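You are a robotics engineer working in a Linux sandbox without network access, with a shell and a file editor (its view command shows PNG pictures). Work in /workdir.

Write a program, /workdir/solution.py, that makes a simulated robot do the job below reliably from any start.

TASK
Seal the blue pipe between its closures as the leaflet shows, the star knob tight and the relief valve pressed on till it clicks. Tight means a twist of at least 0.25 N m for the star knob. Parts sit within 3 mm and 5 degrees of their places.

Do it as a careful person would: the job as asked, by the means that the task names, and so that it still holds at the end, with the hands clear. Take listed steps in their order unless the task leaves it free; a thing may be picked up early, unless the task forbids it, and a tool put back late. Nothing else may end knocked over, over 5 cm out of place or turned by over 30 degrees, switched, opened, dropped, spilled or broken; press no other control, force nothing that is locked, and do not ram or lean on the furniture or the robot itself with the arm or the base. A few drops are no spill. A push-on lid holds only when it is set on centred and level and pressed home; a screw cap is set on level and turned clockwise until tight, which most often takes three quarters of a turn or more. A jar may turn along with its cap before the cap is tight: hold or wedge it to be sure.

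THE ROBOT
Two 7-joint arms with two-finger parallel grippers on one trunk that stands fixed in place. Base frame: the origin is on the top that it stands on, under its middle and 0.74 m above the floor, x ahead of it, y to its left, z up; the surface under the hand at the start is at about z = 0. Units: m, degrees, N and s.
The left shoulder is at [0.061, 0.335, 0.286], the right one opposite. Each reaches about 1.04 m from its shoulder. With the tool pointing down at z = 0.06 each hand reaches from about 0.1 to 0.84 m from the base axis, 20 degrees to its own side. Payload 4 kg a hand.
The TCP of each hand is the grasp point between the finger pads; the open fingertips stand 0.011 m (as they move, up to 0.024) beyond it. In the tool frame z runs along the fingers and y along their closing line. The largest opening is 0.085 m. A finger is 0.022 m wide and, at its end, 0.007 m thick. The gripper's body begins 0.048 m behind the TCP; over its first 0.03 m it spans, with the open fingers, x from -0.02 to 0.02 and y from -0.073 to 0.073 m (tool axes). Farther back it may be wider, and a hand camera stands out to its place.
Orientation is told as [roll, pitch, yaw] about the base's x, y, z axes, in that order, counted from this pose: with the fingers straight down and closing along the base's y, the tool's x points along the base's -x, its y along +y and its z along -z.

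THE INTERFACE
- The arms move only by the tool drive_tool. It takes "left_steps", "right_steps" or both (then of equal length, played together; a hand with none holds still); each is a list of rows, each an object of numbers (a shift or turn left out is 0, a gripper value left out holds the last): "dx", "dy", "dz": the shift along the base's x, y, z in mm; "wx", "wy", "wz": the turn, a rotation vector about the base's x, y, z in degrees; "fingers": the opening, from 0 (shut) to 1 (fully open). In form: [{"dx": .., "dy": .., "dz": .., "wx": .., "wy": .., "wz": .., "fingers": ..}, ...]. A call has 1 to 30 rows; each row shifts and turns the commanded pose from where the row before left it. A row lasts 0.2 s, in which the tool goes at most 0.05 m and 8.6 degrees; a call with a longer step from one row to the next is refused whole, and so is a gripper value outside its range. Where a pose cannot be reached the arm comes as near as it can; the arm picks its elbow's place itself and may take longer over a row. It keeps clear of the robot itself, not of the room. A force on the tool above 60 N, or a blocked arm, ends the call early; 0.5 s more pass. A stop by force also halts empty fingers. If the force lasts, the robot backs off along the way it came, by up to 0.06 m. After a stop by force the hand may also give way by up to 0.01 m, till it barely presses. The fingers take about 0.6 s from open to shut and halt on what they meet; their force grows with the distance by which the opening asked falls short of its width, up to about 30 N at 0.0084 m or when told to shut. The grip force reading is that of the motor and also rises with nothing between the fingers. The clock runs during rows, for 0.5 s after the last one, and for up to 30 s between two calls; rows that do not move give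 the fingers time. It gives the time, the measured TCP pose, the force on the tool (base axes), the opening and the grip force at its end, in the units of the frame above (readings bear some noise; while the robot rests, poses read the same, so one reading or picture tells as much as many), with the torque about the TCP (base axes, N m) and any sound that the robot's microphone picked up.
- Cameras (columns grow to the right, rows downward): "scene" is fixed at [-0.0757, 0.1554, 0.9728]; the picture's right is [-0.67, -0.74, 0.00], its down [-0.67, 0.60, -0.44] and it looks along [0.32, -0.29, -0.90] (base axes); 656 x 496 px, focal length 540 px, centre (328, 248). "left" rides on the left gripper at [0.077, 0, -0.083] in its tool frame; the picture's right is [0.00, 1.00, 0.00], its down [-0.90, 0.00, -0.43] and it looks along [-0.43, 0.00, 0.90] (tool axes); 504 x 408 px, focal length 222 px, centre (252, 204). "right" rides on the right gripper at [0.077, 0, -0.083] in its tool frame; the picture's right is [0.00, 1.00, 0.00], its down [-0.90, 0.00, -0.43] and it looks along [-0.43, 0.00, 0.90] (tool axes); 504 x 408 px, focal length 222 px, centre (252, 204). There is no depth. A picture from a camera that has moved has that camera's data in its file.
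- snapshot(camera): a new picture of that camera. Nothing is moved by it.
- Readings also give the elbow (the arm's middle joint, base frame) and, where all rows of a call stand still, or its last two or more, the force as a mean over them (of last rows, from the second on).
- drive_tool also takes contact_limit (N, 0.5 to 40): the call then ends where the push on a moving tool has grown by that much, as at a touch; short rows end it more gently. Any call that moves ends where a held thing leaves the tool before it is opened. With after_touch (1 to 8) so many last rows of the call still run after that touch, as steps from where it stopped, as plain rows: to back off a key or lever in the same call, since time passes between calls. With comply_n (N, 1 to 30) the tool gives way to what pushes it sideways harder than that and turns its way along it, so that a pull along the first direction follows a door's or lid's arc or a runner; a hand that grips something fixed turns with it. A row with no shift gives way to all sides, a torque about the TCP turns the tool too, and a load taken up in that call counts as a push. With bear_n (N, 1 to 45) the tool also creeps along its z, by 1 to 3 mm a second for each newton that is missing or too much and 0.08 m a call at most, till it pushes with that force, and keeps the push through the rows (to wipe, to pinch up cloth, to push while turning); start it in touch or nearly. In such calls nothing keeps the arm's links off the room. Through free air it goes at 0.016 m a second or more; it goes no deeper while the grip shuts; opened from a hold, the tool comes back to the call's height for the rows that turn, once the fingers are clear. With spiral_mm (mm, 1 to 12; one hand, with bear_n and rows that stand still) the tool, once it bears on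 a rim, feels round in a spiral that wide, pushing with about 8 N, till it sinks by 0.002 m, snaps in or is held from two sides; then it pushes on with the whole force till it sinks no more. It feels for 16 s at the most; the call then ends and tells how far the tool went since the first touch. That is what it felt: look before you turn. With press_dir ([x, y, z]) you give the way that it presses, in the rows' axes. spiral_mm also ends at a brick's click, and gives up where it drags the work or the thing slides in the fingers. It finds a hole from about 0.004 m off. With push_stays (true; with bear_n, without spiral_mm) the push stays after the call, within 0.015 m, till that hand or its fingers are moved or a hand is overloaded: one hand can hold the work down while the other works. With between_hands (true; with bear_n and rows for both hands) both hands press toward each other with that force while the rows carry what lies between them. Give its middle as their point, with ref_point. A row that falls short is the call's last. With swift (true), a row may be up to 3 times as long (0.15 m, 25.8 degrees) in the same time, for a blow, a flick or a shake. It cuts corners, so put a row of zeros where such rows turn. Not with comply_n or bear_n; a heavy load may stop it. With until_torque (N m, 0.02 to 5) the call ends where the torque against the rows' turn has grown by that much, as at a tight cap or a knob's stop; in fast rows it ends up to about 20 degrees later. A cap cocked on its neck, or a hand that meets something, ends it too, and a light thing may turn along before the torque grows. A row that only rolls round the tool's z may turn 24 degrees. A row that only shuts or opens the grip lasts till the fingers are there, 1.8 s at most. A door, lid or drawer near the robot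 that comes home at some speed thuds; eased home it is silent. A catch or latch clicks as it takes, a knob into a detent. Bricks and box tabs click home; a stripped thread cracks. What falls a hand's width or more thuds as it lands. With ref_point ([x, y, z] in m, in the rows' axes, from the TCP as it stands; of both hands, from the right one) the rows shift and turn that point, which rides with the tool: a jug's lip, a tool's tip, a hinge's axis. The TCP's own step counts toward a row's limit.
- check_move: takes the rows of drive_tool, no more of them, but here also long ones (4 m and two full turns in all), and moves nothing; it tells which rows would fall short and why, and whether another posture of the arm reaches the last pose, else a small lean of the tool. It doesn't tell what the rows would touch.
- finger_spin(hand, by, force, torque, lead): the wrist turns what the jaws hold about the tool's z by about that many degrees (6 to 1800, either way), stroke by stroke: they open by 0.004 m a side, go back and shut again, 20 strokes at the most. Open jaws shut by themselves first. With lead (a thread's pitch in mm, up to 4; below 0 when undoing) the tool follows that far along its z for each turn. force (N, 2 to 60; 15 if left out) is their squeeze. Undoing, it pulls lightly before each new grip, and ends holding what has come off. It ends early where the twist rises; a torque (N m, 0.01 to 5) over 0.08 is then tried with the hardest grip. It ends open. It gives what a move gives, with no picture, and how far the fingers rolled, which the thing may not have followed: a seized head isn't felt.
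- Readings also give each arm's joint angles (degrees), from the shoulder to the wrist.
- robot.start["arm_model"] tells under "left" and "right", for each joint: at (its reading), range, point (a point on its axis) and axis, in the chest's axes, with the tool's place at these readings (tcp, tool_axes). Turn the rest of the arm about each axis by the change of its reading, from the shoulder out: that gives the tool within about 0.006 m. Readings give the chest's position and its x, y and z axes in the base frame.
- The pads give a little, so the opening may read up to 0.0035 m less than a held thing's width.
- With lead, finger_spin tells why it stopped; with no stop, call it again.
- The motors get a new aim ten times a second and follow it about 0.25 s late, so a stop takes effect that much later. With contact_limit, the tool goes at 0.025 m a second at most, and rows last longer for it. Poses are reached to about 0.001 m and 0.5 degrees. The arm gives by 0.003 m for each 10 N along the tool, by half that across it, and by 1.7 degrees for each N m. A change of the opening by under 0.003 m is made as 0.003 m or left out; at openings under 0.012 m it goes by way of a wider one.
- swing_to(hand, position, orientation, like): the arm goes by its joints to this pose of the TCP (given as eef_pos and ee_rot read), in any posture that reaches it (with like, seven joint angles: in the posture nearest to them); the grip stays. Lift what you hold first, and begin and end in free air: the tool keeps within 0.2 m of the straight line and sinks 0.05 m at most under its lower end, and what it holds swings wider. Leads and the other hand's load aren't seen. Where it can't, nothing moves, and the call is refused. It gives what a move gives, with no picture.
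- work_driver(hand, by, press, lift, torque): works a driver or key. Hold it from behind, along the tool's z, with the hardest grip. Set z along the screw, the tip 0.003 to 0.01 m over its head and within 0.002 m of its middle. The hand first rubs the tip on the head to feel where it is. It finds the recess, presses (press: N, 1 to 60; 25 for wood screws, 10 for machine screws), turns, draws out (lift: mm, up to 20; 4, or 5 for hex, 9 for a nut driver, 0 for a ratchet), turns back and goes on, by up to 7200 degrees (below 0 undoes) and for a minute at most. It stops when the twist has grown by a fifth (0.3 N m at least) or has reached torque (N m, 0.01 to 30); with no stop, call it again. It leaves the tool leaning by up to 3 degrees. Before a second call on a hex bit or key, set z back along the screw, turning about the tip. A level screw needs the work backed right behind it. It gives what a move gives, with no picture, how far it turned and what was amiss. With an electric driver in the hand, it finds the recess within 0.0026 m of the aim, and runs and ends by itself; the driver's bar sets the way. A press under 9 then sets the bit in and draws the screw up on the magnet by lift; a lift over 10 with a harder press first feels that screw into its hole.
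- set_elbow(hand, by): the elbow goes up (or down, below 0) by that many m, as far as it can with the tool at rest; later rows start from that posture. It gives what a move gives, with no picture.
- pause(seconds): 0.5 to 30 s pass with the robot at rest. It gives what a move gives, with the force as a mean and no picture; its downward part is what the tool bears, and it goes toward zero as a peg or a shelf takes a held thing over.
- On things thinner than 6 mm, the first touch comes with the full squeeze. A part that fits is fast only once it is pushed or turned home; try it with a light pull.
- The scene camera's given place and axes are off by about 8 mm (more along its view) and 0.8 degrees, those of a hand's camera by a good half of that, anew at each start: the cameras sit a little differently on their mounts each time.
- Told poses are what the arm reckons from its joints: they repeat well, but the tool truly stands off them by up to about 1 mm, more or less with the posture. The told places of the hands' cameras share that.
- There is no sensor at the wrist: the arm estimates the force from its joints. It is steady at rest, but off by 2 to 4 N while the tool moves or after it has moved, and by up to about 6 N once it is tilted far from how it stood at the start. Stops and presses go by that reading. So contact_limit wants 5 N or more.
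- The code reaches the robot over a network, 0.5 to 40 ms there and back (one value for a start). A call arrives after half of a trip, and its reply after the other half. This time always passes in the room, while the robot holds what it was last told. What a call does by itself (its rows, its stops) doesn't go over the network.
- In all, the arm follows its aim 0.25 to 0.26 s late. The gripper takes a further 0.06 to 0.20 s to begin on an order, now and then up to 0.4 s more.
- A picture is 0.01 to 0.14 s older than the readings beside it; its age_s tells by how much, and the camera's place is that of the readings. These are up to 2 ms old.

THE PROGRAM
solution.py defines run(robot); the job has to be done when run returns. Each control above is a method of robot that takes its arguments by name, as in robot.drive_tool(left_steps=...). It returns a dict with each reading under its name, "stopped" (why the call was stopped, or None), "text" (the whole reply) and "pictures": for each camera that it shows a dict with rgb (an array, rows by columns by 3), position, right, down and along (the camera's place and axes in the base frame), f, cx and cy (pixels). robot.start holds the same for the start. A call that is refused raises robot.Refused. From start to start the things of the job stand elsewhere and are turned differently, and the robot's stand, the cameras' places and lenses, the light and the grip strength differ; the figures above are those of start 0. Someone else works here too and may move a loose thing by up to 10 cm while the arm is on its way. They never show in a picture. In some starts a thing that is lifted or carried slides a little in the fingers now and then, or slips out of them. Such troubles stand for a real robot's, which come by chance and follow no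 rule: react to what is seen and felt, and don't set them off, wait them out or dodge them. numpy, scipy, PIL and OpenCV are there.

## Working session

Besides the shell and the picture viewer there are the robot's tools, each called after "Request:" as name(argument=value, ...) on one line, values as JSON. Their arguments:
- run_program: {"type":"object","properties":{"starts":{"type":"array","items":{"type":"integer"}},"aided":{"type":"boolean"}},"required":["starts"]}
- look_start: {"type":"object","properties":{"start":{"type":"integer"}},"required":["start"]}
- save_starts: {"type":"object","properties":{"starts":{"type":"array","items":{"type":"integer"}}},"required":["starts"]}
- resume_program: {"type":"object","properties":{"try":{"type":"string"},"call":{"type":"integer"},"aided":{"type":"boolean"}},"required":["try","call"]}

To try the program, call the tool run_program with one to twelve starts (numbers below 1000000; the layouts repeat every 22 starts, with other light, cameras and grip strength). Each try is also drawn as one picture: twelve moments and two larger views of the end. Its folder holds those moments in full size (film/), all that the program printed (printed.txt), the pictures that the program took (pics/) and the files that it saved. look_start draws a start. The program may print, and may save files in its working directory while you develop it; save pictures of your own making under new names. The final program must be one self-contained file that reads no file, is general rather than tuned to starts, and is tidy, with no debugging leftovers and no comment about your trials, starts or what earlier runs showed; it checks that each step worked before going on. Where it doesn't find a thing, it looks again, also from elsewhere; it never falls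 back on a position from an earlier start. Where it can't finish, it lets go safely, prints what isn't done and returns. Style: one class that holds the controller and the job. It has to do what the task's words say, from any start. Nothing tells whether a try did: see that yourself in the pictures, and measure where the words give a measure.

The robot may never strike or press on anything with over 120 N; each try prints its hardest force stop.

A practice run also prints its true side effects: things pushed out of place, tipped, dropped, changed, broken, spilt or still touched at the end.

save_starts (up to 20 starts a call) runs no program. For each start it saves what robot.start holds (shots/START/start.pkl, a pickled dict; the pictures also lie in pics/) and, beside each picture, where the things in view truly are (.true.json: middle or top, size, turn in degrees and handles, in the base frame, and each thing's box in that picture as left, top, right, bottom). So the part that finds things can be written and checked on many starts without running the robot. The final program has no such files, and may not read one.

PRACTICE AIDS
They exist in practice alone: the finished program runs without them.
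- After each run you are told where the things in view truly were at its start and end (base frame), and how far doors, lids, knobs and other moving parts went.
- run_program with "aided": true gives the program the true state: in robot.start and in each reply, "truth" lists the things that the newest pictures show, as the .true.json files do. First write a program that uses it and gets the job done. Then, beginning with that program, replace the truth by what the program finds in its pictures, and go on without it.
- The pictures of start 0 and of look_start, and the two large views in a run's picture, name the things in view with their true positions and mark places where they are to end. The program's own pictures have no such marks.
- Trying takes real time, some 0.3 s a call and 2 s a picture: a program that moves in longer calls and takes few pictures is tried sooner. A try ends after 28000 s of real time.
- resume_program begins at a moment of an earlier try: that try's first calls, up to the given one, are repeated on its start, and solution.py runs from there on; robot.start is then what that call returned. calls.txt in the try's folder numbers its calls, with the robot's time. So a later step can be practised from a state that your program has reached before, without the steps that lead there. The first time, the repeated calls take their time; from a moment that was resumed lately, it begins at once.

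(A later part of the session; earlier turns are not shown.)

```bash
cd /workdir; cat src/d_move.py; cat dev/z_debug.py
```

```text
    # Clearance

    def fixtures(self):
        """What rises above the loose things. Until the leaflet is found, only the arms' first room counts as free."""
        if not self.leaflet:
            return [lambda points: -self.first_room(points), lambda points: points[..., 2] - 0.23]
        leaflet, inward = wedge(self.leaflet, LEAFLET_FACES), (self.wall.turn @ turned([-4, 4]))[:, :, 1]
        return [lambda points: leaflet(points) - self.leaflet.error,
                lambda points: ((self.wall.centre - points) @ inward.T).min(-1) - 0.01]

    def surroundings(self, thing=None):
        """What the hand may meet low over the bench, apart from the thing that it goes for, and with which balls."""
        obstacles = [(lambda points: points[..., 2], WITHOUT_PADS)]
        for other in self.loose:
            if other is not thing:
                sizes = [(other.kind.radius, other.kind.length)] + [PIN] * (other.kind is PEG)
                obstacles += [(drum(other.centre, other.turn[:, 2], radius + other.error, length), WITH_PADS)
                              for radius, length in sizes]
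        if self.wall:
            obstacles.append((wedge(self.wall, SHELVED_FACES), WITHOUT_PADS))
        if self.plate:
            balls, beside = WITH_PADS if thing else WITHOUT_PADS, thing and not on_plate(self.plate, thing.centre)
            obstacles.append((wedge(self.plate, PLATE_FACES), WITH_PADS if beside else WITHOUT_PADS))
            obstacles += [(drum(self.on_post(post, 0), UP, post.radius, 2 * post.top), balls) for post in (ROD, NIPPLE)]
            obstacles += [(drum(self.place(step).centre, UP, step.kind.radius, step.kind.length), balls)
                          for step in self.seated]
        return obstacles

    def gaps(self, hand, joints, width, obstacles, both_arms=True):
        """For each row of joint angles, the least gap to each obstacle, each fixture and each part of the robot.

        Without both arms, the other one counts only as far as it cannot make way.
        """
        centres, radii = self.balls(hand, joints, width)
        gaps = [distance(centres[:, which]) - radii[which] for distance, which in obstacles]
        gaps += [distance(centres) - radii for distance in self.fixtures()]
        gaps += [from_segment(centres, start, end) - radii - radius - 0.007 for start, end, radius in TRUNK]
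        gaps += [from_segment(centres[:, 9:], arm.shoulder * FLAT, arm.shoulder) - radii[9:] - 0.059
                 for arm in self.arms.values()]
        gaps.append(from_segment(centres[:, 13:], self.arms[hand].shoulder, centres[:, :1]) - radii[13:] - 0.055)
        other = self.body_of(OTHER[hand]) if both_arms else (self.arms[OTHER[hand]].shoulder + [0.06 * UP], 0.06)
        gaps.append(self.apart(centres, radii, *other) - 0.025)
        return np.stack([gap.min(1) for gap in gaps], 1)

    def body_of(self, hand):
        centres, radii = self.balls(hand, self.joints(hand)[None], self.width(hand))
        return centres[0], radii

    @staticmethod
    def apart(centres, radii, others, sizes):
        squares = (centres ** 2).sum(-1)[..., None] + (others ** 2).sum(-1) - 2 * centres @ others.T
        return (np.sqrt(np.maximum(squares, 0)) - sizes).min(-1) - radii

    def airway(self, hand, joints):
        """The gaps for an arm that has to stay above everything loose."""
        clutter = (lambda points: points[..., 2] - CLUTTER, slice(7, None))
        return self.gaps(hand, joints, self.width(hand), [clutter])

    # Moving

    def call(self, control, **arguments):
        """Runs a control and tells whether it was stopped. A part that has left the hand is a setback."""
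        self.state = getattr(self.robot, control)(**arguments)
        self.clicked |= any(sound in self.state["text"] for sound in ("snap", "click"))
        held = self.held
        if held and (self.width(held.hand) < held.width - 0.008 or self.grip_force(held.hand) < 0.25 * held.force):
            self.held, self.search_around = None, self.position(held.hand)
            self.fallen.append(held.kind)
            raise Setback("the %s slipped out of the hand" % held.kind.name)
        return bool(self.state["stopped"])

    def drive(self, hand, position, rotation=None, stride=0.03, **options):
        """Moves the tool on a straight line, and tells whether it was stopped."""
        shift, turn = position - self.position(hand), np.zeros(3)
        if rotation is not None:
            turn = Rotation.from_matrix(rotation @ self.rotation(hand).T).as_rotvec(degrees=True)
        count = min(30, int(max(np.linalg.norm(shift) / stride, np.linalg.norm(turn) / 6)) + 1)
        row = dict(zip(("dx", "dy", "dz", "wx", "wy", "wz"), (np.append(1000 * shift, turn) / count).tolist()))
        return self.call("drive_tool", **{hand + "_steps": [row] * count}, **options)

    def settle(self, hand, position, rotation):
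        """Corrects the tool's pose until it is within a millimetre."""
        for _ in range(3):
            twist = Rotation.from_matrix(rotation @ self.rotation(hand).T).magnitude()
            if np.linalg.norm(position - self.position(hand)) + 0.05 * twist < 0.001:
                return
            if self.drive(hand, position, rotation):
                raise Setback(self.state["stopped"])
        if np.linalg.norm(position - self.position(hand)) > 0.003:
            raise Setback("the %s hand does not get to its place" % hand)

    def grip(self, hand, width):
        self.call("drive_tool", **{hand + "_steps": [{"fingers": min(width / FULL_OPENING, 1.0)}]})

    def check_way(self, hand, position, width, obstacles):
        """Makes sure that the arm can shift the tool straight to this place."""
        path, room = self.track(self.arms[hand], self.joints(hand)[None], position - self.position(hand))
        if room[0] < 0.01 or self.gaps(hand, path[0, 1:], width, obstacles).min() < 0:
            raise Setback("something is in the way of the %s hand" % hand)

    def rise(self, hand):
        """Lifts the hand and its load straight up until they are above everything loose."""
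        centres, radii = self.body_of(hand)
        lack = CRUISE - (centres[14:, 2] - radii[14:]).min()
        if lack > 0.004:
            self.drive(hand, self.position(hand) + lack * UP, stride=0.02)

    def route(self, hand, goal):
        """Joint angles to go through on the way to the goal, from two random trees that grow toward each other.

        A gap may be as narrow as at one of the ends; a gap to the room has to widen on the way from there.
        """
        arm, start = self.arms[hand], self.joints(hand)
        ends = np.array([start, goal])
        at_ends = self.airway(hand, ends)
        growth = 0.04 * (np.arange(at_ends.shape[1]) <= len(self.fixtures()))

        def free_share(one, other):
            shares = np.linspace(0, 1, int(np.abs(other - one) @ LEVERS / 0.02) + 2)
            joints = one + shares[:, None] * (other - one)
            away = np.abs(joints[:, None] - ends) @ LEVERS
            needed = np.minimum(0.025, (at_ends - 0.004 + growth * away[..., None]).min(1))
            blocked = np.any(self.airway(hand, joints) < needed, 1)
            return shares[max(blocked.argmax() - 2, 0)] if blocked.any() else 1.0

        def grow(tree, target):
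            parent = min(tree, key=lambda path: np.abs(path[-1] - target) @ LEVERS)
            share = free_share(parent[-1], target)
            if share > 0:
                tree.append(parent + [parent[-1] + share * (target - parent[-1])])
            return share

        if free_share(start, goal) == 1:
            return [start, goal]
        trees = [[start]], [[goal]]
        for attempt in range(400):
            spread = np.array([0.7, 0.4, 0.5, 0.5, 0.5, 0.5, 0.8]) * min(0.4 + attempt / 60, 1.6)
            target = start + self.random.random() * (goal - start) + spread * self.random.normal(size=7)
            target = np.clip(target, arm.low + 0.1, arm.high - 0.1)
            target[3] = max(target[3], 0.5)
            if grow(trees[attempt % 2], target) and grow(trees[1 - attempt % 2], trees[attempt % 2][-1][-1]) == 1:
                break
        else:
            raise NoWay("there is no free way for the %s arm" % hand)
        path = trees[0][-1] + trees[1][-1][-2::-1]
        for _ in range(30):
            i, j = sorted(self.random.choice(len(path) - 1, 2, replace=False))
            cut = [path[k] + self.random.random() * (path[k + 1] - path[k]) for k in (i, j)]
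            if free_share(*cut) == 1:
                path = path[:i + 1] + cut + path[j + 1:]
        kept = [0]
        while kept[-1] < len(path) - 1:
            kept.append(next(k for k in range(len(path) - 1, kept[-1], -1)
                             if k == kept[-1] + 1 or free_share(path[kept[-1]], path[k]) == 1))
        return [path[k] for k in kept]

    def swing(self, hand, start, goal):
        """Goes from one posture to the next, in pieces short enough for the arm to accept."""
        tcp, tool = self.forward(self.arms[hand], np.linspace(start, goal, 9))[:2]
        span, sag = np.abs(goal - start).max(), tcp[[0, -1], 2].min() - tcp[:, 2].min()
        if span < 1.6 and sag < 0.02 and from_segment(tcp, tcp[0], tcp[-1]).max() < 0.08:
            angles = Rotation.from_matrix(tool[-1] @ FINGERS_DOWN).as_euler("xyz", degrees=True)
            try:
                if self.call("swing_to", hand=hand, position=tcp[-1].tolist(), orientation=angles.tolist(),
                             like=np.degrees(goal).tolist()):
                    raise Setback(self.state["stopped"])
                return
            except self.robot.Refused as refusal:
                if span < 0.3:
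                    raise NoWay(str(refusal)) from refusal
        self.swing(hand, start, (start + goal) / 2)
        self.swing(hand, (start + goal) / 2, goal)

    def travel(self, hand, goal):
        self.rise(hand)
        path = self.route(hand, goal)
        for start, end in zip(path, path[1:]):
            self.swing(hand, start, end)

    def make_way(self, hand, centres, radii):
        """Takes an arm away from these balls, if it is near them."""
        def gap(joints):
            return self.apart(*self.balls(hand, joints, self.width(hand)), centres, radii).min(1)

        now = self.joints(hand)
        if gap(now[None])[0] > 0.08:
            return
        grid = np.meshgrid(np.arange(-150, 151, 15), [-15, 0, 20], [25, 45, 70, 95])
        turn, lean, bend = (np.radians(angles).ravel() for angles in grid)
        joints = np.stack([turn, lean, 0 * turn, bend, 0 * turn, np.minimum(np.pi - lean - bend, 1.7),
                           np.full(len(turn), np.clip(now[6], -2.8, 2.8))], 1)
        gaps = self.airway(hand, joints)
        joints = joints[(gaps[:, :-1].min(1) > 0.025) & (gaps[:, -1] > min(self.airway(hand, now[None])[0, -1], 0.025))]
        if len(joints):
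            self.travel(hand, joints[(np.abs(joints - now) @ LEVERS - 20 * np.minimum(gap(joints), 0.14)).argmin()])

    def clear_way(self, hand, joints, width, sight=()):
        """Takes the other arm away from these postures and from points that the camera has to see through."""
        centres, radii = self.balls(hand, joints, width)
        self.make_way(OTHER[hand], np.vstack([*centres, *sight]), np.append(np.tile(radii, len(joints)),
                                                                            np.zeros(len(sight))))

    # Searching

    def look_at(self, target, distance):
        """Looks at a spot with whichever hand gets there most easily, from a place not used before."""
        yaws, tilts = np.meshgrid(np.arange(0, 360, 20) + 20 * self.random.random(), (-15, 0, 15, 30, 45))
        rotations, options = pointing(yaws.ravel(), tilts.ravel()), []
        for hand, mount in self.mounts.items():
            eyes = target - distance * rotations @ mount.axes[2]
            joints, index = self.postures(self.arms[hand], eyes - rotations @ mount.origin, rotations)
            if len(joints):
                eyes, gaps = eyes[index], self.airway(hand, joints)
                centres, radii = self.balls(hand, joints, self.width(hand))
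                hidden = (from_segment(centres[:, :14], eyes[:, None], target) - radii[:14]).min(1) < 0.03
                costs = np.abs(joints - self.joints(hand)) @ LEVERS + (gaps[:, -1] < 0.02) + 2 * hidden
                costs += 3 * bool(self.held and self.held.hand == hand) + 4 * (1 - unit(eyes - target)[:, 2])
                for earlier in self.viewpoints[-6:]:
                    costs += 2 * np.exp(-((eyes - earlier) ** 2).sum(1) / (0.3 * distance) ** 2)
                options += [Bag(cost=costs[i], hand=hand, joints=joints[i], eye=eyes[i])
                            for i in np.flatnonzero(gaps[:, :-1].min(1) > 0.025)]
        for best in sorted(options, key=lambda option: option.cost)[:12:6]:
            with suppress(NoWay):
                self.viewpoints.append(best.eye)
                self.clear_way(best.hand, best.joints[None], self.width(best.hand), np.linspace(best.eye, target, 6))
                self.travel(best.hand, best.joints)
                return self.look(best.hand)
        return self.look("scene")

    def survey(self, kinds):
        """Looks about until the leaflet, the plate and the parts of these kinds have all been seen from near."""
        spots = block(np.arange(-800, 801, 50), np.arange(-900, 901, 50), 0)
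        unseen = np.exp(-((spots - self.search_around * FLAT) ** 2).sum(1) / 0.35 ** 2) + 0.01
        for attempt in range(18):
            things = [self.leaflet, self.plate]
            for kind in kinds:
                things += (self.believed(kind) + [None] * kind.count)[:self.missing(kind)]
            vague = [thing for thing in things if thing and thing.error > (0.02 if thing is self.leaflet else 0.004)]
            if vague and attempt < 14:
                aim = vague[attempt % len(vague)]
                self.look_at(aim.centre, 0.5 if aim is self.leaflet else 0.4)
                self.loose = [thing for thing in self.loose if thing is not aim]
                if self.plate is aim and attempt > 2:
                    self.plate = None
            elif all(things):
                return
            else:
                likely = unseen * [self.on_bench(spot) for spot in spots]
                near = np.linalg.norm(spots[:, None] - spots, axis=2) < 0.17
                target = spots[(near @ likely).argmax()]
                view = self.look_at(target, 0.45)
                away = np.linalg.norm(spots - target, axis=1)
                unseen *= np.where(visible(view, spots) & (away < 0.3), 0.1, np.where(away < 0.17, 0.5, 1))
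                self.look("scene")


# ---- debug
import time as _time
np.set_printoptions(precision=1, suppress=True, linewidth=200)
_NAMES={'seal':'pipe seal','filler core':'filler core','pipe':'test pipe','top closure':'top closure','star knob':'star knob','relief valve':'relief valve'}
import pickle as _pickle
_LOG=[]
def _wrap(name, after=None, before=None):
    old=getattr(PipeTestJob,name)
    def new(s,*a,**k):
        if before: before(s,*a,**k)
        try: r=old(s,*a,**k)
        except Setback:
            if name=='call': after(s,None,*a,**k)
            raise
        if after: after(s,r,*a,**k)
        return r
    setattr(PipeTestJob,name,new)
def _call(s,r,control,**k):
    st=s.state; hand=k.get('hand') or ('left' if 'left_steps' in k else 'right')
    snd=[l for l in st['text'].split('\n') if not any(l.startswith(x) for x in('left_','right_','chest','time_s','left joints','right joints'))]
    rows=k.get(hand+'_steps'); what=control if not rows else 'drive %dx%s %s'%(len(rows),{a:round(b,2) for a,b in rows[0].items() if abs(b)>.005 or a=='fingers'},{a:b for a,b in k.items() if 'steps' not in a} or '')
    dev=' dev%.0f'%np.abs(np.array(k['like'])-st[hand+'_joint angles']).max() if 'like' in k else ''
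    print('   %6.1f %s %s%s ->'%(st['time_s'],hand[0],what,dev),1000*s.position(hand),st[hand+'_ee_rot'],'F',st[hand+'_contact_force'],'w',round(1000*s.width(hand),1),st[hand+'_grip_force'],snd or '')
_wrap('call',_call)
_n=[0]; _V=[0]
def _err(c,name):
    T=[x for x in _LOG[-1]['truth'] or [] if x['name']==name]
    if not T: return ''
    x=min(T,key=lambda x:np.linalg.norm(c-x['centre'])); return ' e%s'%(1000*(c-x['centre']))+(' T%d'%x['tilt'] if x.get('tilt',0)%180 else '')
def _look(s,camera,picture=None):
    truth=s.robot.start.get('truth')
    if picture is None:
        r=s.robot.snapshot(camera=camera); picture=r['pictures'][camera]; truth=r.get('truth'); _n[0]+=1
    import copy
    _LOG.append(dict(cam=camera,n=_n[0],state={k:v for k,v in s.state.items() if k not in('pictures','truth','arm_model')},pic={k:v for k,v in picture.items() if k!='rgb'},truth=truth,
        held=s.held and dict(kind=s.held.kind.name,hand=s.held.hand,centre=s.held.centre,turn=s.held.turn,tc=s.held.centre,tt=s.held.turn),seated=len(s.seated),plate=s.plate and (s.plate.centre,s.plate.turn)))
    t=_time.process_time(); v=_old_look(s,camera,picture); out=[]
    if camera in HANDS: _LOG[-1]['mount']=(s.mounts[camera].origin,s.mounts[camera].axes)
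    err=_err
    if v.plate: out.append('plate q%.2f s%.2f u%.1f %s yaw%.1f%s'%(v.plate.quality,v.plate.shown,1000*v.plate.error,1000*v.plate.centre[:2],heading(v.plate.turn[:,0]),err(v.plate.centre+.0935*UP,'bottom closure')))
    else: out.append('noplate %s'%[(round(float(g.quality),2),round(g.shown,2)) for g in v.guesses])
    if s.held and s.held.hand==camera:
        h=s.held; out.append('HELD q%s s%.2f d%s r%s%s'%([round(float(x),2) for x in np.reshape([x.quality for x in v.tries],(7,-1)).max(1)],v.held.shown,1000*(v.hold.centre-v.hold.old.centre),np.degrees(np.cross(v.hold.old.turn[:,2],v.hold.turn[:,2])),err(s.position(camera)+s.rotation(camera)@v.hold.centre,_NAMES[h.kind.name]))+(' ADOPT' if h.centre is v.hold.centre else '')+' now'+err(s.position(camera)+s.rotation(camera)@h.centre,_NAMES[h.kind.name]))
    print('   LOOK %d %s %.1fs'%(_n[0],camera,_time.process_time()-t),' | '.join(out))
    if not s.held: print('        ',' | '.join('%s%s%s p%d q%.2f l%.2f u%.1f%s'%('*' if getattr(x,'view',0) is v else '',x.kind.name.split()[-1],(1000*x.centre[:2]).round(),angle_between(x.turn[:,2],UP),x.credit,x.lead,1000*x.error,err(x.centre,_NAMES.get(x.kind.name)) if getattr(x,'view',0) is v else '') for x in s.loose))
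    _V[0]=v
    return v
_old_look=PipeTestJob.look; PipeTestJob.look=_look
def _plan(s,r,step,thing,goal,*a):
    if not hasattr(thing,"error") or not goal or goal.centre[2]<step.foot or not hasattr(goal,"turn") or hasattr(goal,"kind"): return
    print('  PLAN',step.name,1000*thing.centre,'none' if not r else '%s cost %.2f pick %.2f drop %.2f tilt %.0f slant %.0f'%(r.hold.hand,r.cost,r.pick.cost,r.drop.cost,angle_between(r.pick.rotation[:,2],-UP),angle_between(r.drop.rotation[:,2],-UP)),r and np.degrees(r.pick.path[0]))
_wrap('plan',_plan)
_wrap('assemble',before=lambda s,step:print('STEP',step.name,s.state['time_s']))
_wrap('lower',lambda s,r,step,*a:print('      foot %.1f (rest %.1f)'%(1000*s.foot_height(),1000*step.rest)))
_wrap('settle',lambda s,r,hand,*a:print('      joints',np.degrees(s.joints(hand))))
_wrap('inspect',lambda s,r,step,*a:print('      SEAT %s foot %.1f (rest %.1f, home %.1f) q%.2f s%.2f'%(step.name,1000*r.foot,1000*step.rest,1000*step.foot,r.quality,r.shown),1000*(r.centre-s.place(step).centre)[:2],'tilt %.0f'%angle_between(r.turn[:,2],step.turn[:,2]),_err(r.centre,_NAMES[step.kind.name])))
_run=run
def run(robot):
    try: _run(robot)
    finally: _pickle.dump(dict(log=_LOG,start={k:v for k,v in robot.start.items() if k!='pictures'}),open('log.pkl','wb'))
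```

```bash
cd /workdir; sed -n 1,290p src/e_job.py
```

```text
    # Planning grips

    def on_post(self, post, height):
        return self.plate.centre + self.plate.turn @ (post.x, 0, height)

    def place(self, step):
        """Where the step's part belongs."""
        return Bag(centre=self.on_post(step.post, step.foot + step.kind.length / 2), turn=step.turn)

    def approaches(self, hand, positions, rotations, height, width, obstacles):
        """The ways for a hand to come straight down by this height to one of the poses, with what each costs.

        After failures, chance has a say in the costs, so that another way is tried.
        """
        arm = self.arms[hand]
        joints, index = self.postures(arm, positions, rotations)
        if not len(joints):
            return []
        paths, room = self.track(arm, joints, height * UP)
        gaps = self.gaps(hand, paths.reshape(-1, 7), width, obstacles, False).reshape(*paths.shape[:2], -1).min(1)
        costs = np.exp(-gaps.clip(0) / 0.012).sum(1) + 2 * np.exp(-room / 0.15)
        costs += 0.5 * self.failures * self.random.random(len(costs))
        return [Bag(cost=costs[i], path=paths[i], rotation=rotations[index[i]])
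                for i in np.flatnonzero((room > 0.05) & (gaps.min(1) > 0.003))]

    def deliveries(self, step, hold, goal, obstacles):
        """The ways to bring a part, so held, down to the goal."""
        rotation, yaws = righted(hold, goal, FINGERS_DOWN), np.arange(0, 360, 15)
        if lies(goal.turn):
            yaws = [heading(goal.turn[:, 2]) - heading(rotation @ hold.turn[:, 2])]
        rotations, height = turned(yaws) @ rotation, CRUISE + step.kind.length / 2 - goal.centre[2]
        return self.approaches(hold.hand, goal.centre - rotations @ hold.centre, rotations, height,
                               step.width + 0.012, obstacles)

    def plan(self, step, thing, goal, slants):
        """The best way to take the thing so that the same hand can bring it to the goal (if any), or None.

        A camera that looks right along the part cannot tell its height, so such holds cost more.
        """
        top, best = thing.turn @ step.turn[2], None
        sides = [1] if not step.kind.alike else [-1, 1] if lies(thing.turn) else [np.sign(top[2])]
        at_thing, at_goal = self.surroundings(thing), self.surroundings()
        for hand, slant, side in product(HANDS, slants, sides):
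            rotations = stances(thing, side * top, slant)
            if not len(rotations):
                continue
            hold = hold_for(step, hand, slant, lies(thing.turn))
            off_axis = np.linalg.norm(np.cross(self.mounts[hand].origin - hold.centre, hold.turn[:, 2]))
            picks = self.approaches(hand, thing.centre - rotations @ hold.centre, rotations, CRUISE,
                                    step.width + 0.018, at_thing)
            for pick, drop in product(picks, self.deliveries(step, hold, goal, at_goal) if picks and goal else picks):
                way = np.abs(pick.path[-1] - self.joints(hand)) + np.abs(pick.path[-1] - drop.path[-1])
                tilt = max(angle_between(end.rotation[:, 2], -UP) for end in (pick, drop))
                cost = pick.cost + drop.cost + tilt / 45 + 0.2 * way @ LEVERS + 2 * np.exp(-(off_axis / 0.02) ** 2)
                if not best or cost < best.cost:
                    best = Bag(cost=cost, thing=thing, top=side * top, hold=hold, pick=pick, drop=drop)
        return best

    # Taking a part

    def take(self, step, plan):
        """Comes down on the part in stages, measuring it anew at each, and lifts it."""
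        hand, thing, rotation, top = plan.hold.hand, plan.thing, plan.pick.rotation, plan.top
        opening = step.width + 0.018
        self.clear_way(hand, np.vstack([plan.pick.path[[0, -1]], plan.drop.path[[0, -1]]]), FULL_OPENING)
        self.grip(hand, FULL_OPENING)
        self.travel(hand, plan.pick.path[-1])
        for height in (0.14, 0.06, 0.0, 0.0):
            view = self.look(hand)
            thing = self.follow(thing)
            if lies(thing.turn):
                axis = thing.turn[:, 2] * np.sign(thing.turn[:, 2] @ top)
                rotation, top = turned(heading(axis) - heading(top)) @ rotation, axis
            elif step.kind is KNOB and height > 0.1:
                rotation = turned((heading(thing.turn[:, 0]) - heading(rotation[:, 1]) + 18) % 36 - 18) @ rotation
            position = thing.centre - rotation @ plan.hold.centre
            self.check_way(hand, position, opening, self.surroundings(thing))
            if height < 0.1 and self.width(hand) > opening + 0.004:
                self.grip(hand, opening)
            if height == 0 and thing.view is not view:
                raise Setback("the %s is not to be seen" % step.kind.name)
            if self.position(hand)[2] > position[2] + height + 0.01:
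                if self.drive(hand, position + height * UP, rotation, **({} if height else {"contact_limit": 12})):
                    raise Setback(self.state["stopped"])
        self.settle(hand, position, rotation)
        self.loose.remove(thing)
        self.close_on(step, plan.hold, thing.centre)
        self.rise(hand)
        self.look(hand)

    def close_on(self, step, hold, centre):
        """Shuts the hand on the part whose middle is at this place."""
        hand = hold.hand
        self.grip(hand, step.squeeze)
        if not -0.009 < self.width(hand) - step.width < 0.004 or self.grip_force(hand) < 1:
            self.grip(hand, step.width + 0.018)
            raise Setback("the grip on the %s failed" % step.kind.name)
        self.hold, self.clicked = hold, False
        self.held = Bag(centre=(centre - self.position(hand)) @ self.rotation(hand) * (1, 0, 1), turn=hold.turn,
                        hand=hand, kind=step.kind, step=step, width=self.width(hand), force=self.grip_force(hand),
                        setbacks=0)

    def follow(self, thing):
        """The newest sighting of a thing that is expected to rest as before."""
        for other in self.loose:
            if same_rest(other, thing) and np.linalg.norm(other.centre - thing.centre) < 0.025:
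                return other
        self.search_around = thing.centre
        raise Setback("the %s is not where it was" % thing.kind.name)

    def notice_held(self, view):
        """Measures how the part has slid down or swivelled between the pads. Only a clear change is believed."""
        held, kind = self.held, self.held.kind
        tcp, tool = self.position(held.hand), self.rotation(held.hand)
        narrowed = min((self.width(held.hand) + 0.0003) / held.step.width, 1) if kind is SEAL else 1
        squeezed = held.turn.T @ np.diag([1, narrowed, 1]) @ held.turn
        pivot = UP * np.clip((0.015 * UP - held.centre) @ held.turn[:, 2], -kind.length / 2, kind.length / 2)
        bodies = [body(shape.colour, *(piece @ squeezed - pivot for piece in shape.pieces), kind=shape.kind)
                  for shape in kind.bodies]
        start, frame, tries = tcp + tool @ (held.centre + held.turn @ pivot), turned(heading(tool[:, 1]) - 90), []
        wariness = 2 if kind is VALVE else 1  # Its shiny foot fades from the picture at grazing angles.
        for slip, spin in product(SLIPS, kind.spins):
            found = fit(view, bodies, start - slip.drop * UP, tool @ turned(0, slip.swivel) @ held.turn @ turned(spin),
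                        [*slip.spread, 0.3 * (kind is KNOB)], frame, slip.reaches)
            found.credit = found.quality - wariness * slip.doubt - 30 * max(found.centre[2] - start[2], 0)
            tries.append(found)
        found = max(tries, key=lambda found: found.credit)
        centre, turn = (found.centre - found.turn @ pivot - tcp) @ tool, tool.T @ found.turn
        view.held, view.tries, view.hold = found, tries, Bag(centre=centre, turn=turn, old=Bag(**vars(held)))
        swung = max(kind.length / 2, kind.radius) * (turn - held.turn)[:, 2]
        moved = np.linalg.norm(centre - held.centre + [swung, -swung], axis=1).max()
        if found.credit > 0.35 and moved > wariness * 0.002:
            held.centre, held.turn = centre, turn
        cover(view, [tcp + tool @ held.centre + 1.1 * kind.corners @ (tool @ held.turn).T], 0)

    # Putting a part in its place

    def carry(self, step, goal):
        """Brings the held part above the goal."""
        hand = self.held.hand
        ways = self.deliveries(step, self.held, goal, self.surroundings())
        if not ways:
            raise Setback("the %s hand cannot put the %s down there" % (hand, step.kind.name))
        for way in ways:
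            way.cost += 0.2 * np.abs(way.path[-1] - self.joints(hand)) @ LEVERS
            way.cost += self.airway(hand, way.path[[0, -1]])[:, -1].min() < 0.055
        way = min(ways, key=lambda way: way.cost)
        self.clear_way(hand, way.path[[0, -1]], FULL_OPENING)
        self.travel(hand, way.path[-1])

    def pose_for(self, step, height, aside=0):
        """The tool's pose that holds the part upright around its post, with its foot at this height."""
        hold = self.held or self.hold
        rotation = righted(hold, step, self.rotation(hold.hand))
        return self.on_post(step.post, height + step.kind.length / 2) + aside - rotation @ hold.centre, rotation

    def foot_height(self):
        held = self.held
        return (self.position(held.hand) + self.rotation(held.hand) @ held.centre)[2] - held.kind.length / 2

    def guided(self, step):
        """Whether the held part is a snug one that is already on its post."""
        return not step.play and self.foot_height() < step.post.top

    def align(self, step, aside=0):
        """Centres the held part on its post by a new picture, unless the post already guides it."""
        hand = self.held.hand
        self.look(hand)
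        position, rotation = self.pose_for(step, self.foot_height(), aside)
        if np.linalg.norm(position - self.position(hand)) > 0.03 or self.plate.error > 0.008:
            raise Setback("the base plate is not where it was")
        if not self.guided(step):
            self.settle(hand, position, rotation)

    def lower(self, step, height, force, aside=0):
        """Lowers the held part until its foot is at this height, and tells whether it met something first."""
        hand = self.held.hand
        position, rotation = self.pose_for(step, height, aside)
        if self.guided(step):
            position, rotation = self.position(hand) + (height - self.foot_height()) * UP, None
        return self.drive(hand, position, rotation, stride=0.005, contact_limit=force)

    def insert(self, step):
        """Lowers the held part over its post until it rests, feeling around where it catches."""
        hand, entry = self.held.hand, max(step.post.top + 0.008, step.rest + 0.02)
        self.align(step)
        self.check_way(hand, self.pose_for(step, step.foot)[0], step.width + 0.012, self.surroundings())
        if self.foot_height() > entry:
            self.lower(step, entry, 8)
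        for aside in [0, *0.0017 * AROUND]:
            self.align(step, aside)
            if self.foot_height() > step.rest + 0.04:
                if not self.lower(step, step.rest + 0.025, 8, aside):
                    self.align(step, aside)
            if self.foot_height() < step.rest + 0.04:
                self.lower(step, step.rest - 0.012, step.force, aside)
            if self.foot_height() < step.rest + 0.004:
                return
            self.drive(hand, self.position(hand) + 0.012 * UP, stride=0.005)
        raise Setback("the %s does not go into its place" % step.name)

    def release(self, step):
        self.held = None
        self.grip(self.hold.hand, step.width + 0.012)

    def inspect(self, step, play=0.0):
        """Where a picture shows the part on its post. A part that is not there is a setback."""
        view, place = self.look(self.hold.hand), self.place(step)
        lean = 0.02 + 0.5 * play / step.kind.length
        spread = [0.0007 + play / 3] * 2 + [0.005, lean, lean, 0.3 * (step.kind is KNOB)]
        tries = [fit(view, step.kind.bodies, place.centre + lift * UP + aside, place.turn @ turned(spin), spread)
                 for lift, aside, spin in product((0, 0.008, 0.016), 0.7 * play * AROUND[:7 if play else 1],
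                                                  step.kind.spins)]
        found = max(tries, key=lambda found: found.quality - 3 * np.linalg.norm(found.centre - place.centre))
        found.foot = found.centre[2] - step.kind.length / 2
        view.seat = found
        if found.quality < 0.3:
            self.seated.remove(step)
            self.fallen.append(step.kind)
            raise Setback("the %s is not on its post" % step.name)
        return found

    def reach_for(self, step):
        """Brings the open hand down around a part that sits on its post, and tells where its middle is."""
        hand, opening, rotation = self.hold.hand, step.width + 0.018, self.pose_for(step, step.rest)[1]
        self.grip(hand, opening)
        for height in (0.03, 0.0):
            centre = self.inspect(step, step.play).centre
            position = centre - rotation @ self.hold.centre + height * UP
            self.check_way(hand, position, opening, self.surroundings())
            if self.drive(hand, position, rotation, stride=0.005, contact_limit=8):
                raise Setback("the hand does not get to the %s" % step.name)
        self.settle(hand, position, rotation)
        return centre

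    def take_back(self, step):
        """Grips a part again that does not sit right on its post, and lifts it a little."""
        self.close_on(step, self.hold, self.reach_for(step))
        self.seated.remove(step)
        self.drive(self.hold.hand, self.position(self.hold.hand) + 0.015 * UP, stride=0.005)

    def seat(self, step):
        """Puts the held part on its post and sees whether it rests there, even if it slipped on the way down."""
        for _ in range(4):
            astray = False
            try:
                self.insert(step)
            except Setback as setback:
                if self.held:
                    raise
                print("Setback:", setback)
                astray = step.play > 0
            self.release(step)
            self.seated.append(step)
            if not astray and self.inspect(step).foot < step.rest + 0.0045:
                return
            self.take_back(step)
        raise Setback("the %s does not sit right" % step.name)

    def tighten(self, step):
        """Turns the knob down until the twist has risen twice running. One that binds too early is taken off again."""
        hand, rises = self.hold.hand, 0
        position, rotation = self.pose_for(step, step.rest)
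        if np.linalg.norm(position - self.position(hand)) > 0.0025 or angle_between(self.rotation(hand)[:, 2], -UP) > 2:
            self.reach_for(step)
        for _ in range(8):
            self.call("finger_spin", hand=hand, by=720, lead=1.25, torque=TIGHTENING_TORQUE)
            rises = rises + 1 if "twist" in (self.state["stopped"] or "") else 0
            if rises == 2:
                break
        if self.inspect(step).foot > step.foot + 0.004:
            self.call("finger_spin", hand=hand, by=-1800, lead=-1.25)
            self.take_back(step)
            raise Setback("the star knob does not run down its thread")
        if rises < 2:
            raise Setback("the star knob does not get tight")

    def press_on(self, step):
        """Presses on the valve's cap with the shut fingers until it has clicked and is firmly down.

        The arm gives sideways under the load, which would cock the valve, so each small step steers back.
        """
        hand, rotation = self.hold.hand, self.rotation(self.hold.hand)
        tip = toe(rotation, PAD_HALF_WIDTH)
        cap = self.on_post(step.post, step.foot + step.kind.length)
        home = cap - rotation @ tip
        self.drive(hand, self.position(hand) * FLAT + (home[2] + 0.035) * UP)
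        self.grip(hand, 0)
        self.check_way(hand, home, 0, self.surroundings())
```

```bash
cd /workdir; sed -n 290,560p src/e_job.py
```

```text
        self.check_way(hand, home, 0, self.surroundings())
        self.settle(hand, home + 0.012 * UP, rotation)
        unloaded, shifts = self.upward_force(hand), []
        for _ in range(25):
            lack = cap - self.position(hand) - self.rotation(hand) @ tip
            if self.upward_force(hand) - unloaded > (20 if self.clicked else 38) or lack[2] > 0.004:
                break
            shifts.append(lack * FLAT - 0.002 * UP)
            self.drive(hand, self.position(hand) + shifts[-1])
        self.drive(hand, self.position(hand) - sum(shifts), stride=0.01)
        self.settle(hand, home + 0.035 * UP, rotation)
        self.grip(hand, FULL_OPENING)
        self.inspect(step)
        if not self.clicked or abs(lack[2]) > 0.004:
            raise Setback("the relief valve does not go home")

    # Putting a part aside

    def room(self, spots, thing=None):
        """How far each spot on the bench is from everything but this thing."""
        feet = [drum(foot * FLAT, UP, 0.06, 1) for foot in (UP, *(arm.shoulder for arm in self.arms.values()))]
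        distances = [distance for distance, _ in self.surroundings(thing)[1:]] + self.fixtures() + feet
        return np.min([distance(spots) for distance in distances], 0)

    def free_spots(self):
        """Spots between the arms' feet and the leaflet that have room around them, those near the plate first."""
        front = self.leaflet.centre + block((-210, 210), 0, 0) @ self.leaflet.turn.T
        corners = np.vstack([front] + [arm.shoulder * FLAT for arm in self.arms.values()])
        spots = self.random.dirichlet([0.6] * 4, 300) @ corners
        room = self.room(spots)
        order = np.argsort(np.linalg.norm(spots - self.plate.centre, axis=1) - 2 * np.minimum(room, 0.1))
        chosen = []
        for spot in spots[order][room[order] > 0.06]:
            if all(np.linalg.norm(spot - other) > 0.07 for other in chosen):
                chosen.append(spot)
        return chosen

    def put_down(self, step, goal):
        """Stands or lays the held part on the bench."""
        hand = self.held.hand
        self.carry(step, goal)
        self.look(hand)
        rotation = righted(self.held, goal, self.rotation(hand))
        position = goal.centre - rotation @ self.held.centre
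        self.check_way(hand, position, step.width + 0.012, self.surroundings())
        self.settle(hand, position + 0.025 * UP, rotation)
        self.drive(hand, position - 0.001 * UP, rotation, stride=0.005, contact_limit=6)
        self.release(step)
        self.loose.append(Bag(kind=step.kind, centre=goal.centre, turn=goal.turn, error=0.003, credit=0.5, lead=0.15))
        self.look(hand)
        self.rise(hand)

    def nudge(self, step, thing):
        """Strokes a lying part toward free room with the shut fingertips. A slender one rolls, a short one tips."""
        kind, obstacles, options = step.kind, self.surroundings(thing), []
        top = unit(thing.turn @ step.turn[2] * FLAT)
        ways = np.cross(top, [UP, -UP]) if kind.slender else np.array([top, -top])
        way = ways[(np.minimum(self.room(thing.centre + 0.02 * ways, thing), 0.06) - 0.01 * ways @ top).argmax()]
        behind, stroke = (0.004, 0.022) if kind.slender else (0.027, 0.052)
        corners = kind.corners @ thing.turn.T
        crest = corners[corners[:, 2] > corners[:, 2].max() - 0.0015].mean(0)
        rotations = pointing(*(x.ravel() for x in np.meshgrid(heading(way) + np.arange(0, 360, 45), NUDGING_TILTS)))
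        toes = np.array([rotation @ toe(rotation, 0.007) for rotation in rotations])
        for hand, along in product(HANDS, {0, 0.3 * kind.slender, -0.3 * kind.slender}):
            above = crest + along * kind.length * top - behind * way + 0.01 * UP
            options += [Bag(hand=hand, above=above, **vars(option)) for option in
                        self.approaches(hand, thing.centre + above - toes, rotations, CRUISE, 0, obstacles)]
        if not options:
            raise Setback("no hand gets to the %s" % step.name)
        best = min(options, key=lambda option: option.cost + angle_between(option.rotation[:, 2], -UP) / 30)
        hand, rotation = best.hand, best.rotation
        self.clear_way(hand, best.path[[0, -1]], FULL_OPENING)
        self.grip(hand, FULL_OPENING)
        self.travel(hand, best.path[-1])
        for height, width in ((0.1, FULL_OPENING), (0, 0)):
            self.look(hand)
            thing = self.follow(thing)
            position = thing.centre + best.above - rotation @ toe(rotation, 0.007)
            self.grip(hand, width)
            self.check_way(hand, position + height * UP, width, obstacles)
            self.drive(hand, position + height * UP, rotation)
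        for start in (position, position + stroke / 2 * way)[:1 + kind.slender]:
            self.settle(hand, start, rotation)
            self.drive(hand, start - 0.014 * UP, stride=0.002, contact_limit=5)
            self.drive(hand, self.position(hand) - 0.002 * UP)
            self.drive(hand, self.position(hand) + stroke * way, stride=0.002)
            self.drive(hand, self.position(hand) + 0.012 * UP, stride=0.003)
        self.loose.remove(thing)
        self.search_around = thing.centre
        self.rise(hand)
        self.grip(hand, FULL_OPENING)
        self.look(hand)

    def relay(self, step, thing):
        """Moves a part that no hand can take straight to its place, if possible to where one can."""
        lying, options = lies(thing.turn) and step.kind.slender, []
        slants, turns = (LYING_SLANTS, turned(np.arange(0, 360, 30), 90)) if lying else (SLANTS, [step.turn])
        for spot in self.free_spots()[:12] if self.plan(step, thing, None, slants) else ():
            for goal in (on_spot(step.kind, spot, turn) for turn in turns):
                plan = self.plan(step, thing, goal, slants)
                if plan:
                    onward = self.plan(step, goal, self.place(step), step.slants)
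                    cost = 2 * onward.cost if onward else 100 + 10 * self.random.random()
                    options.append(Bag(cost=plan.cost + cost, plan=plan, goal=goal, onward=onward))
            if any(option.onward for option in options):
                break
        if options:
            best = min(options, key=lambda option: option.cost)
            self.take(step, best.plan)
            self.put_down(step, best.goal)
        elif lies(thing.turn):
            self.nudge(step, thing)
        else:
            raise Setback("no hand can take the %s" % step.name)

    def put_aside(self):
        """Gets rid of the held part without dropping it."""
        step, hand = self.held.step, self.held.hand
        turns = [step.turn, *turned(np.arange(0, 360, 60), 90)][:7 if step.kind.slender else 1]
        for turn, spot in product(turns, self.free_spots()):
            goal = on_spot(step.kind, spot, turn)
            if self.deliveries(step, self.held, goal, self.surroundings()):
                self.put_down(step, goal)
                return
        self.drive(hand, self.position(hand) - self.foot_height() * UP, contact_limit=6)
        self.release(step)
        self.rise(hand)

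    # Turning a part over

    def meet(self, offset, facing):
        """Brings the hand with the part over a free spot, and the other hand a little way in front of it.

        The offset and the facing tell the first hand's pose in the other one's tool frame once both have the part.
        """
        giver, taker, count = self.held.hand, OTHER[self.held.hand], 12000
        spots = self.random.choice(self.free_spots(), count) + self.random.uniform(0.28, 0.5, (count, 1)) * UP
        rotations = Rotation.random(count, self.random).as_matrix()
        giving, index = self.postures(self.arms[giver], spots + rotations @ offset, rotations @ facing)
        free = self.airway(giver, giving)[:, :-1].min(1) > 0.025
        taking, pair = self.postures(self.arms[taker], spots[index[free]], rotations[index[free]])
        giving, index = giving[free][pair], index[free][pair]
        paths, room = self.track(self.arms[taker], taking, -STANDOFF * rotations[index, :, 2])
        gaps = np.minimum(*(self.airway(taker, paths[:, end])[:, :-1].min(1) for end in (0, -1)))
        taking, ways = paths[:, -1], []
        costs = (np.abs(giving - self.joints(giver)) + np.abs(taking - self.joints(taker))) @ LEVERS
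        costs += 5 * spots[index, 2] - 2 * room + 3 * np.exp(-gaps / 0.04)
        for i in np.flatnonzero((gaps > 0.025) & (room > 0.1)):
            centres, radii = self.balls(giver, giving[[i]], self.width(giver))
            if self.apart(*self.balls(taker, taking[[i]], self.width(taker)), centres[0], radii).min() > 0.025:
                ways.append(i)
        for i in sorted(ways, key=lambda i: costs[i])[:20:5]:
            with suppress(NoWay):
                self.clear_way(giver, np.linspace(self.joints(giver), giving[i], 4), FULL_OPENING)
                self.travel(giver, giving[i])
                self.travel(taker, taking[i])
                return
        raise Setback("the hands have no room to meet")

    def hand_over(self, step):
        """Passes the held part to the other hand, which takes it from the opposite side and crosswise."""
        held, giver, taker = self.held, self.held.hand, OTHER[self.held.hand]
        hold = hold_for(step, taker, 0)
        facing = hold.turn @ turned(-heading(held.turn[1])) @ held.turn.T
        offset = hold.centre + 0.001 * UP - facing @ held.centre
        self.grip(taker, step.width + 0.018)
        self.meet(offset, facing)
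        rotation = self.rotation(giver) @ facing.T
        position = self.position(giver) - rotation @ offset
        try:
            self.settle(taker, position - 0.03 * rotation[:, 2], rotation)
            if self.drive(taker, position, rotation, stride=0.005, contact_limit=8):
                raise Setback(self.state["stopped"])
            self.settle(taker, position, rotation)
            self.close_on(step, hold, position + rotation @ (offset + facing @ held.centre))
            self.grip(giver, held.step.width + 0.018)
        finally:
            self.drive(taker, position - STANDOFF * rotation[:, 2], rotation, stride=0.01)

    def turn_over(self, step, things):
        """Takes a part that rests upside down and stands it on the bench the right way up."""
        plans = [self.plan(inverted(step), thing, None, SLANTS) for thing in things]
        if not any(plans):
            raise Setback("no hand can take the %s" % step.name)
        self.take(inverted(step), min(filter(None, plans), key=lambda plan: plan.cost))
        self.hand_over(step)
        self.put_aside()

    # The job

    def fetch(self, step):
        """Finds the step's part and takes it, by way of another spot if need be."""
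        self.survey([step.kind])
        things = self.believed(step.kind)
        if not (things and self.plate and self.leaflet):
            raise Setback("the %s, the base plate or the leaflet is not to be found" % step.name)
        handy = [thing for thing in things if step.kind.alike or thing.turn[2] @ step.turn[2] > -0.5]
        plans = [self.plan(step, thing, self.place(step), step.slants) for thing in handy]
        if any(plans):
            self.take(step, min(filter(None, plans), key=lambda plan: plan.cost))
        elif handy:
            self.relay(step, handy[self.failures % len(handy)])
        else:
            self.turn_over(step, things)

    def assemble(self, step):
        """Does whatever is left to do of a step."""
        for _ in range(3):
            if not self.held and step not in self.seated:
                self.fetch(step)
        if self.held:
            self.survey([])
            if not self.plate:
                raise Setback("the base plate is not to be found")
            self.carry(step, self.place(step))
            self.seat(step)
        if step not in self.seated:
            raise Setback("no hand can take the %s to its place" % step.name)
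        if step.kind is KNOB:
            self.tighten(step)
        if step.kind is VALVE:
            self.press_on(step)
        self.rise(self.hold.hand)

    def recover(self, giving_up=False):
        """Frees the empty hands and lifts both. A part that has twice given trouble is put down to be taken anew."""
        for hand in HANDS:
            if self.width(hand) < 0.055 and not (self.held and self.held.hand == hand):
                self.grip(hand, 0.058)
            self.rise(hand)
        self.look("scene")
        if self.held:
            self.held.setbacks += 1
            if giving_up or self.held.setbacks > 1:
                self.put_aside()

    def attempt(self, action, *arguments):
        """Tells whether the action got through."""
        try:
            action(*arguments)
        except (Setback, self.robot.Refused) as setback:
            print("Setback:", setback)
            return False
        return True

    def run(self):
        for camera in ("scene", *HANDS):
            self.look(camera, self.robot.start["pictures"][camera])
        for hand in HANDS:
            self.attempt(self.rise, hand)
        self.attempt(self.survey, [step.kind for step in STEPS])
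        left = list(STEPS)
        while left and self.failures < 8:
            if self.attempt(self.assemble, left[0]):
                left, self.failures = left[1:], 0
            else:
                self.failures += 1
                self.attempt(self.recover)
        if left:
            self.attempt(self.recover, True)
            print("Not done:", ", ".join(step.name for step in left))
        else:
            self.attempt(self.make_way, self.hold.hand, self.on_post(ROD, ROD.top)[None], 0.05)
            print("The pipe is sealed, the star knob is tight and the relief valve is on.")


def run(robot):
    PipeTestJob(robot).run()
```

```bash
cd /workdir; for r in 028_start12 028_start8 028_start6; do echo == $r; grep -n "Setback\|STEP\|TRUTH" runs/$r/printed.txt | cut -c1-200; done
```

```text
== 028_start12
10:STEP lower seal 5.2
45:  TRUTH before [('pipe seal', [0.148, 0.213, 0.019], 90), ('pipe seal', [0.185, -0.053, 0.008], 180)]
66:  TRUTH after [('pipe seal', [0.131, 0.231, 0.008], 0), ('pipe seal', [0.185, -0.053, 0.008], 180)]
68:Setback: it found no way there; nothing moved
72:STEP lower seal 85.0
74:Setback: it found no way there; nothing moved
77:STEP lower seal 85.0
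79:Setback: it found no way there; nothing moved
82:STEP lower seal 85.0
84:Setback: it found no way there; nothing moved
87:STEP lower seal 85.0
89:Setback: it found no way there; nothing moved
92:STEP lower seal 85.0
138:STEP filler core 136.8
177:  TRUTH before [('filler core', [0.09, 0.106, 0.011], 90)]
207:  TRUTH after [('filler core', [0.077, 0.119, 0.01], 90)]
260:STEP pipe 284.0
291:  TRUTH before [('test pipe', [0.075, 0.164, 0.02], 90)]
322:  TRUTH after [('test pipe', [0.075, 0.143, 0.02], 90)]
365:STEP upper seal 407.9
404:  TRUTH before [('pipe seal', [0.189, 0.046, 0.028], 0), ('pipe seal', [0.081, 0.114, 0.019], 90)]
428:  TRUTH after [('pipe seal', [0.189, 0.046, 0.028], 0), ('pipe seal', [0.106, 0.114, 0.008], 180)]
468:STEP top closure 531.1
476:Setback: something is in the way of the right hand
480:STEP top closure 547.9
523:STEP star knob 593.2
558:  TRUTH before [('star knob', [0.066, 0.137, 0.018], 90)]
582:  TRUTH after [('star knob', [0.042, 0.137, 0.012], 0)]
627:STEP relief valve 916.0
662:  TRUTH before [('relief valve', [0.167, -0.111, 0.011], 89)]
693:  TRUTH after [('relief valve', [0.167, -0.134, 0.011], 90)]
== 028_start8
19:STEP lower seal 15.2
20:  TRUTH no way to lay it
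21:  TRUTH before [('pipe seal', [0.223, 0.007, 0.008], 0), ('pipe seal', [0.039, -0.196, 0.008], 180)]
65:STEP filler core 78.9
97:  TRUTH before [('filler core', [0.198, -0.023, 0.01], 90)]
126:  TRUTH after [('filler core', [0.197, -0.044, 0.01], 90)]
169:STEP pipe 202.1
206:  TRUTH before [('test pipe', [0.265, 0.026, 0.02], 90)]
237:  TRUTH after [('test pipe', [0.265, 0.061, 0.02], 90)]
281:STEP upper seal 337.1
321:  TRUTH before [('pipe seal', [0.286, -0.122, 0.028], 0), ('pipe seal', [0.241, 0.01, 0.019], 90)]
343:  TRUTH after [('pipe seal', [0.286, -0.122, 0.028], 0), ('pipe seal', [0.258, 0.027, 0.008], 180)]
385:STEP top closure 449.3
407:Setback: the right hand cannot put the top closure down there
410:STEP top closure 479.6
463:Setback: the top closure does not go into its place
477:STEP top closure 530.4
515:STEP star knob 564.7
548:  TRUTH before [('star knob', [0.22, -0.014, 0.018], 90)]
570:  TRUTH after [('star knob', [0.196, -0.013, 0.012], 0)]
614:STEP relief valve 869.9
648:  TRUTH before [('relief valve', [0.262, 0.027, 0.011], 90)]
676:  TRUTH after [('relief valve', [0.262, 0.004, 0.011], 89)]
== 028_start6
13:STEP lower seal 8.8
45:  TRUTH before [('pipe seal', [0.296, 0.118, 0.019], 90), ('pipe seal', [0.145, -0.093, 0.008], 180)]
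66:  TRUTH after [('pipe seal', [0.314, 0.136, 0.008], 0), ('pipe seal', [0.145, -0.093, 0.008], 180)]
107:STEP filler core 123.1
139:  TRUTH before [('filler core', [0.296, 0.121, 0.01], 90)]
168:  TRUTH after [('filler core', [0.281, 0.135, 0.01], 90)]
209:STEP pipe 251.3
242:  TRUTH before [('test pipe', [0.291, 0.154, 0.02], 90)]
271:  TRUTH after [('test pipe', [0.291, 0.154, 0.02], 90)]
313:STEP upper seal 371.7
351:  TRUTH before [('pipe seal', [0.184, 0.1, 0.028], 0), ('pipe seal', [0.28, 0.164, 0.019], 90)]
375:  TRUTH after [('pipe seal', [0.184, 0.1, 0.028], 0), ('pipe seal', [0.28, 0.188, 0.008], 180)]
416:STEP top closure 495.7
450:  TRUTH before [('top closure', [0.301, 0.129, 0.026], 90)]
471:  TRUTH after [('top closure', [0.315, 0.141, 0.01], 0)]
512:STEP star knob 597.9
547:  TRUTH before [('star knob', [0.293, 0.135, 0.018], 90)]
567:  TRUTH after [('star knob', [0.294, 0.159, 0.012], 0)]
609:STEP relief valve 938.7
610:  TRUTH before [('relief valve', [0.335, -0.104, 0.011], 90)]
643:  TRUTH after [('relief valve', [0.316, -0.097, 0.011], 89)]
```

```bash
cd /workdir; cat dev/z_drop.py; echo; cat dev/z_flip.py; cat dev/show.sh
```

```text
# ---- test: let go of parts in mid-air
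_DROP={}
_SEED=1; _P=.4
def _init(s,r,robot):
    g=np.random.default_rng([_SEED,int(abs(s.position('left')).sum()*1e4)])
    for st in STEPS:
        if g.random()<_P: _DROP[st.name]=(g.choice(['lift','lift','way','post']),g.random(3))
    print('DROPS',_DROP)
_wrap('__init__',_init)
def _letgo(s,mode):
    h=s.held
    if h and _DROP.get(h.step.name,[0])[0]==mode:
        r=_DROP.pop(h.step.name)[1]
        if mode=='post': s.drive(h.hand,s.position(h.hand)+0.05*(r-.5)*FLAT-0.03*r[2]*UP)
        print('LETGO',h.step.name,mode,1000*s.foot_height())
        s.call('drive_tool',**{h.hand+'_steps':[{'fingers':(h.width+0.006)/0.085},{},{},{}]})
_old_rise=PipeTestJob.rise
def _rise(s,hand):
    h=s.held
    if h and h.hand==hand and _DROP.get(h.step.name,[0])[0]=='lift':
        s.drive(hand,s.position(hand)+(0.05+0.15*_DROP[h.step.name][1][0])*UP); _letgo(s,'lift')
    _old_rise(s,hand)
PipeTestJob.rise=_rise
_old_swing=PipeTestJob.swing
def _swing(s,hand,a,b):
    h=s.held
    if h and h.hand==hand and _DROP.get(h.step.name,[0])[0]=='way':
        _old_swing(s,hand,a,(a+b)/2); _letgo(s,'way')
    _old_swing(s,hand,a,b)
PipeTestJob.swing=_swing
_wrap('carry',lambda s,r,*a:_letgo(s,'post'))
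def _truth(s,r,*a):
    print('  TRUTH',[(x['name'],x['centre'],x.get('tilt')) for x in _LOG[-1]['truth'] or [] if s.fallen and x['name']==_NAMES[s.fallen[-1].name]])
_wrap('recover',_truth)


# ---- test: turn parts upside down before the job
_FLIP=[0,4,5,6]
_old_assemble=PipeTestJob.assemble
def _flip(s,step):
    s.survey([step.kind]); things=[t for t in s.believed(step.kind) if t.turn[2]@step.turn[2]>0.5]
    if not things: return
    s.take(step,s.plan(step,things[0],None,SLANTS))
    s.hand_over(inverted(step)); s.put_aside()
def _assemble(s,step):
    while _FLIP:
        k=_FLIP.pop(0); print('FLIP',STEPS[k].name,s.state['time_s'])
        if not s.attempt(_flip,s,STEPS[k]): s.attempt(s.recover,True)
    return _old_assemble(s,step)
PipeTestJob.assemble=_assemble
#!/bin/bash
# show.sh run from-time to-time [width]
r=$(ls -d /workdir/runs/*${1}* | tail -1); echo $r
grep -v '^         [* ]*[a-z]\|joints \[' $r/printed.txt | sed "s/'//g; s/stopped in row \([0-9]*\) ([a-z ]*): the force on the tool changed by as much as was asked; the commanded pose now lies on the row.*got/TOUCH \1/; s/  */ /g" | awk -v a="${2:-0}" -v b="${3:-1e9}" '$1+0>0{t=$1+0} t>=a&&t<=b' | cut -c1-${4:-230}
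```

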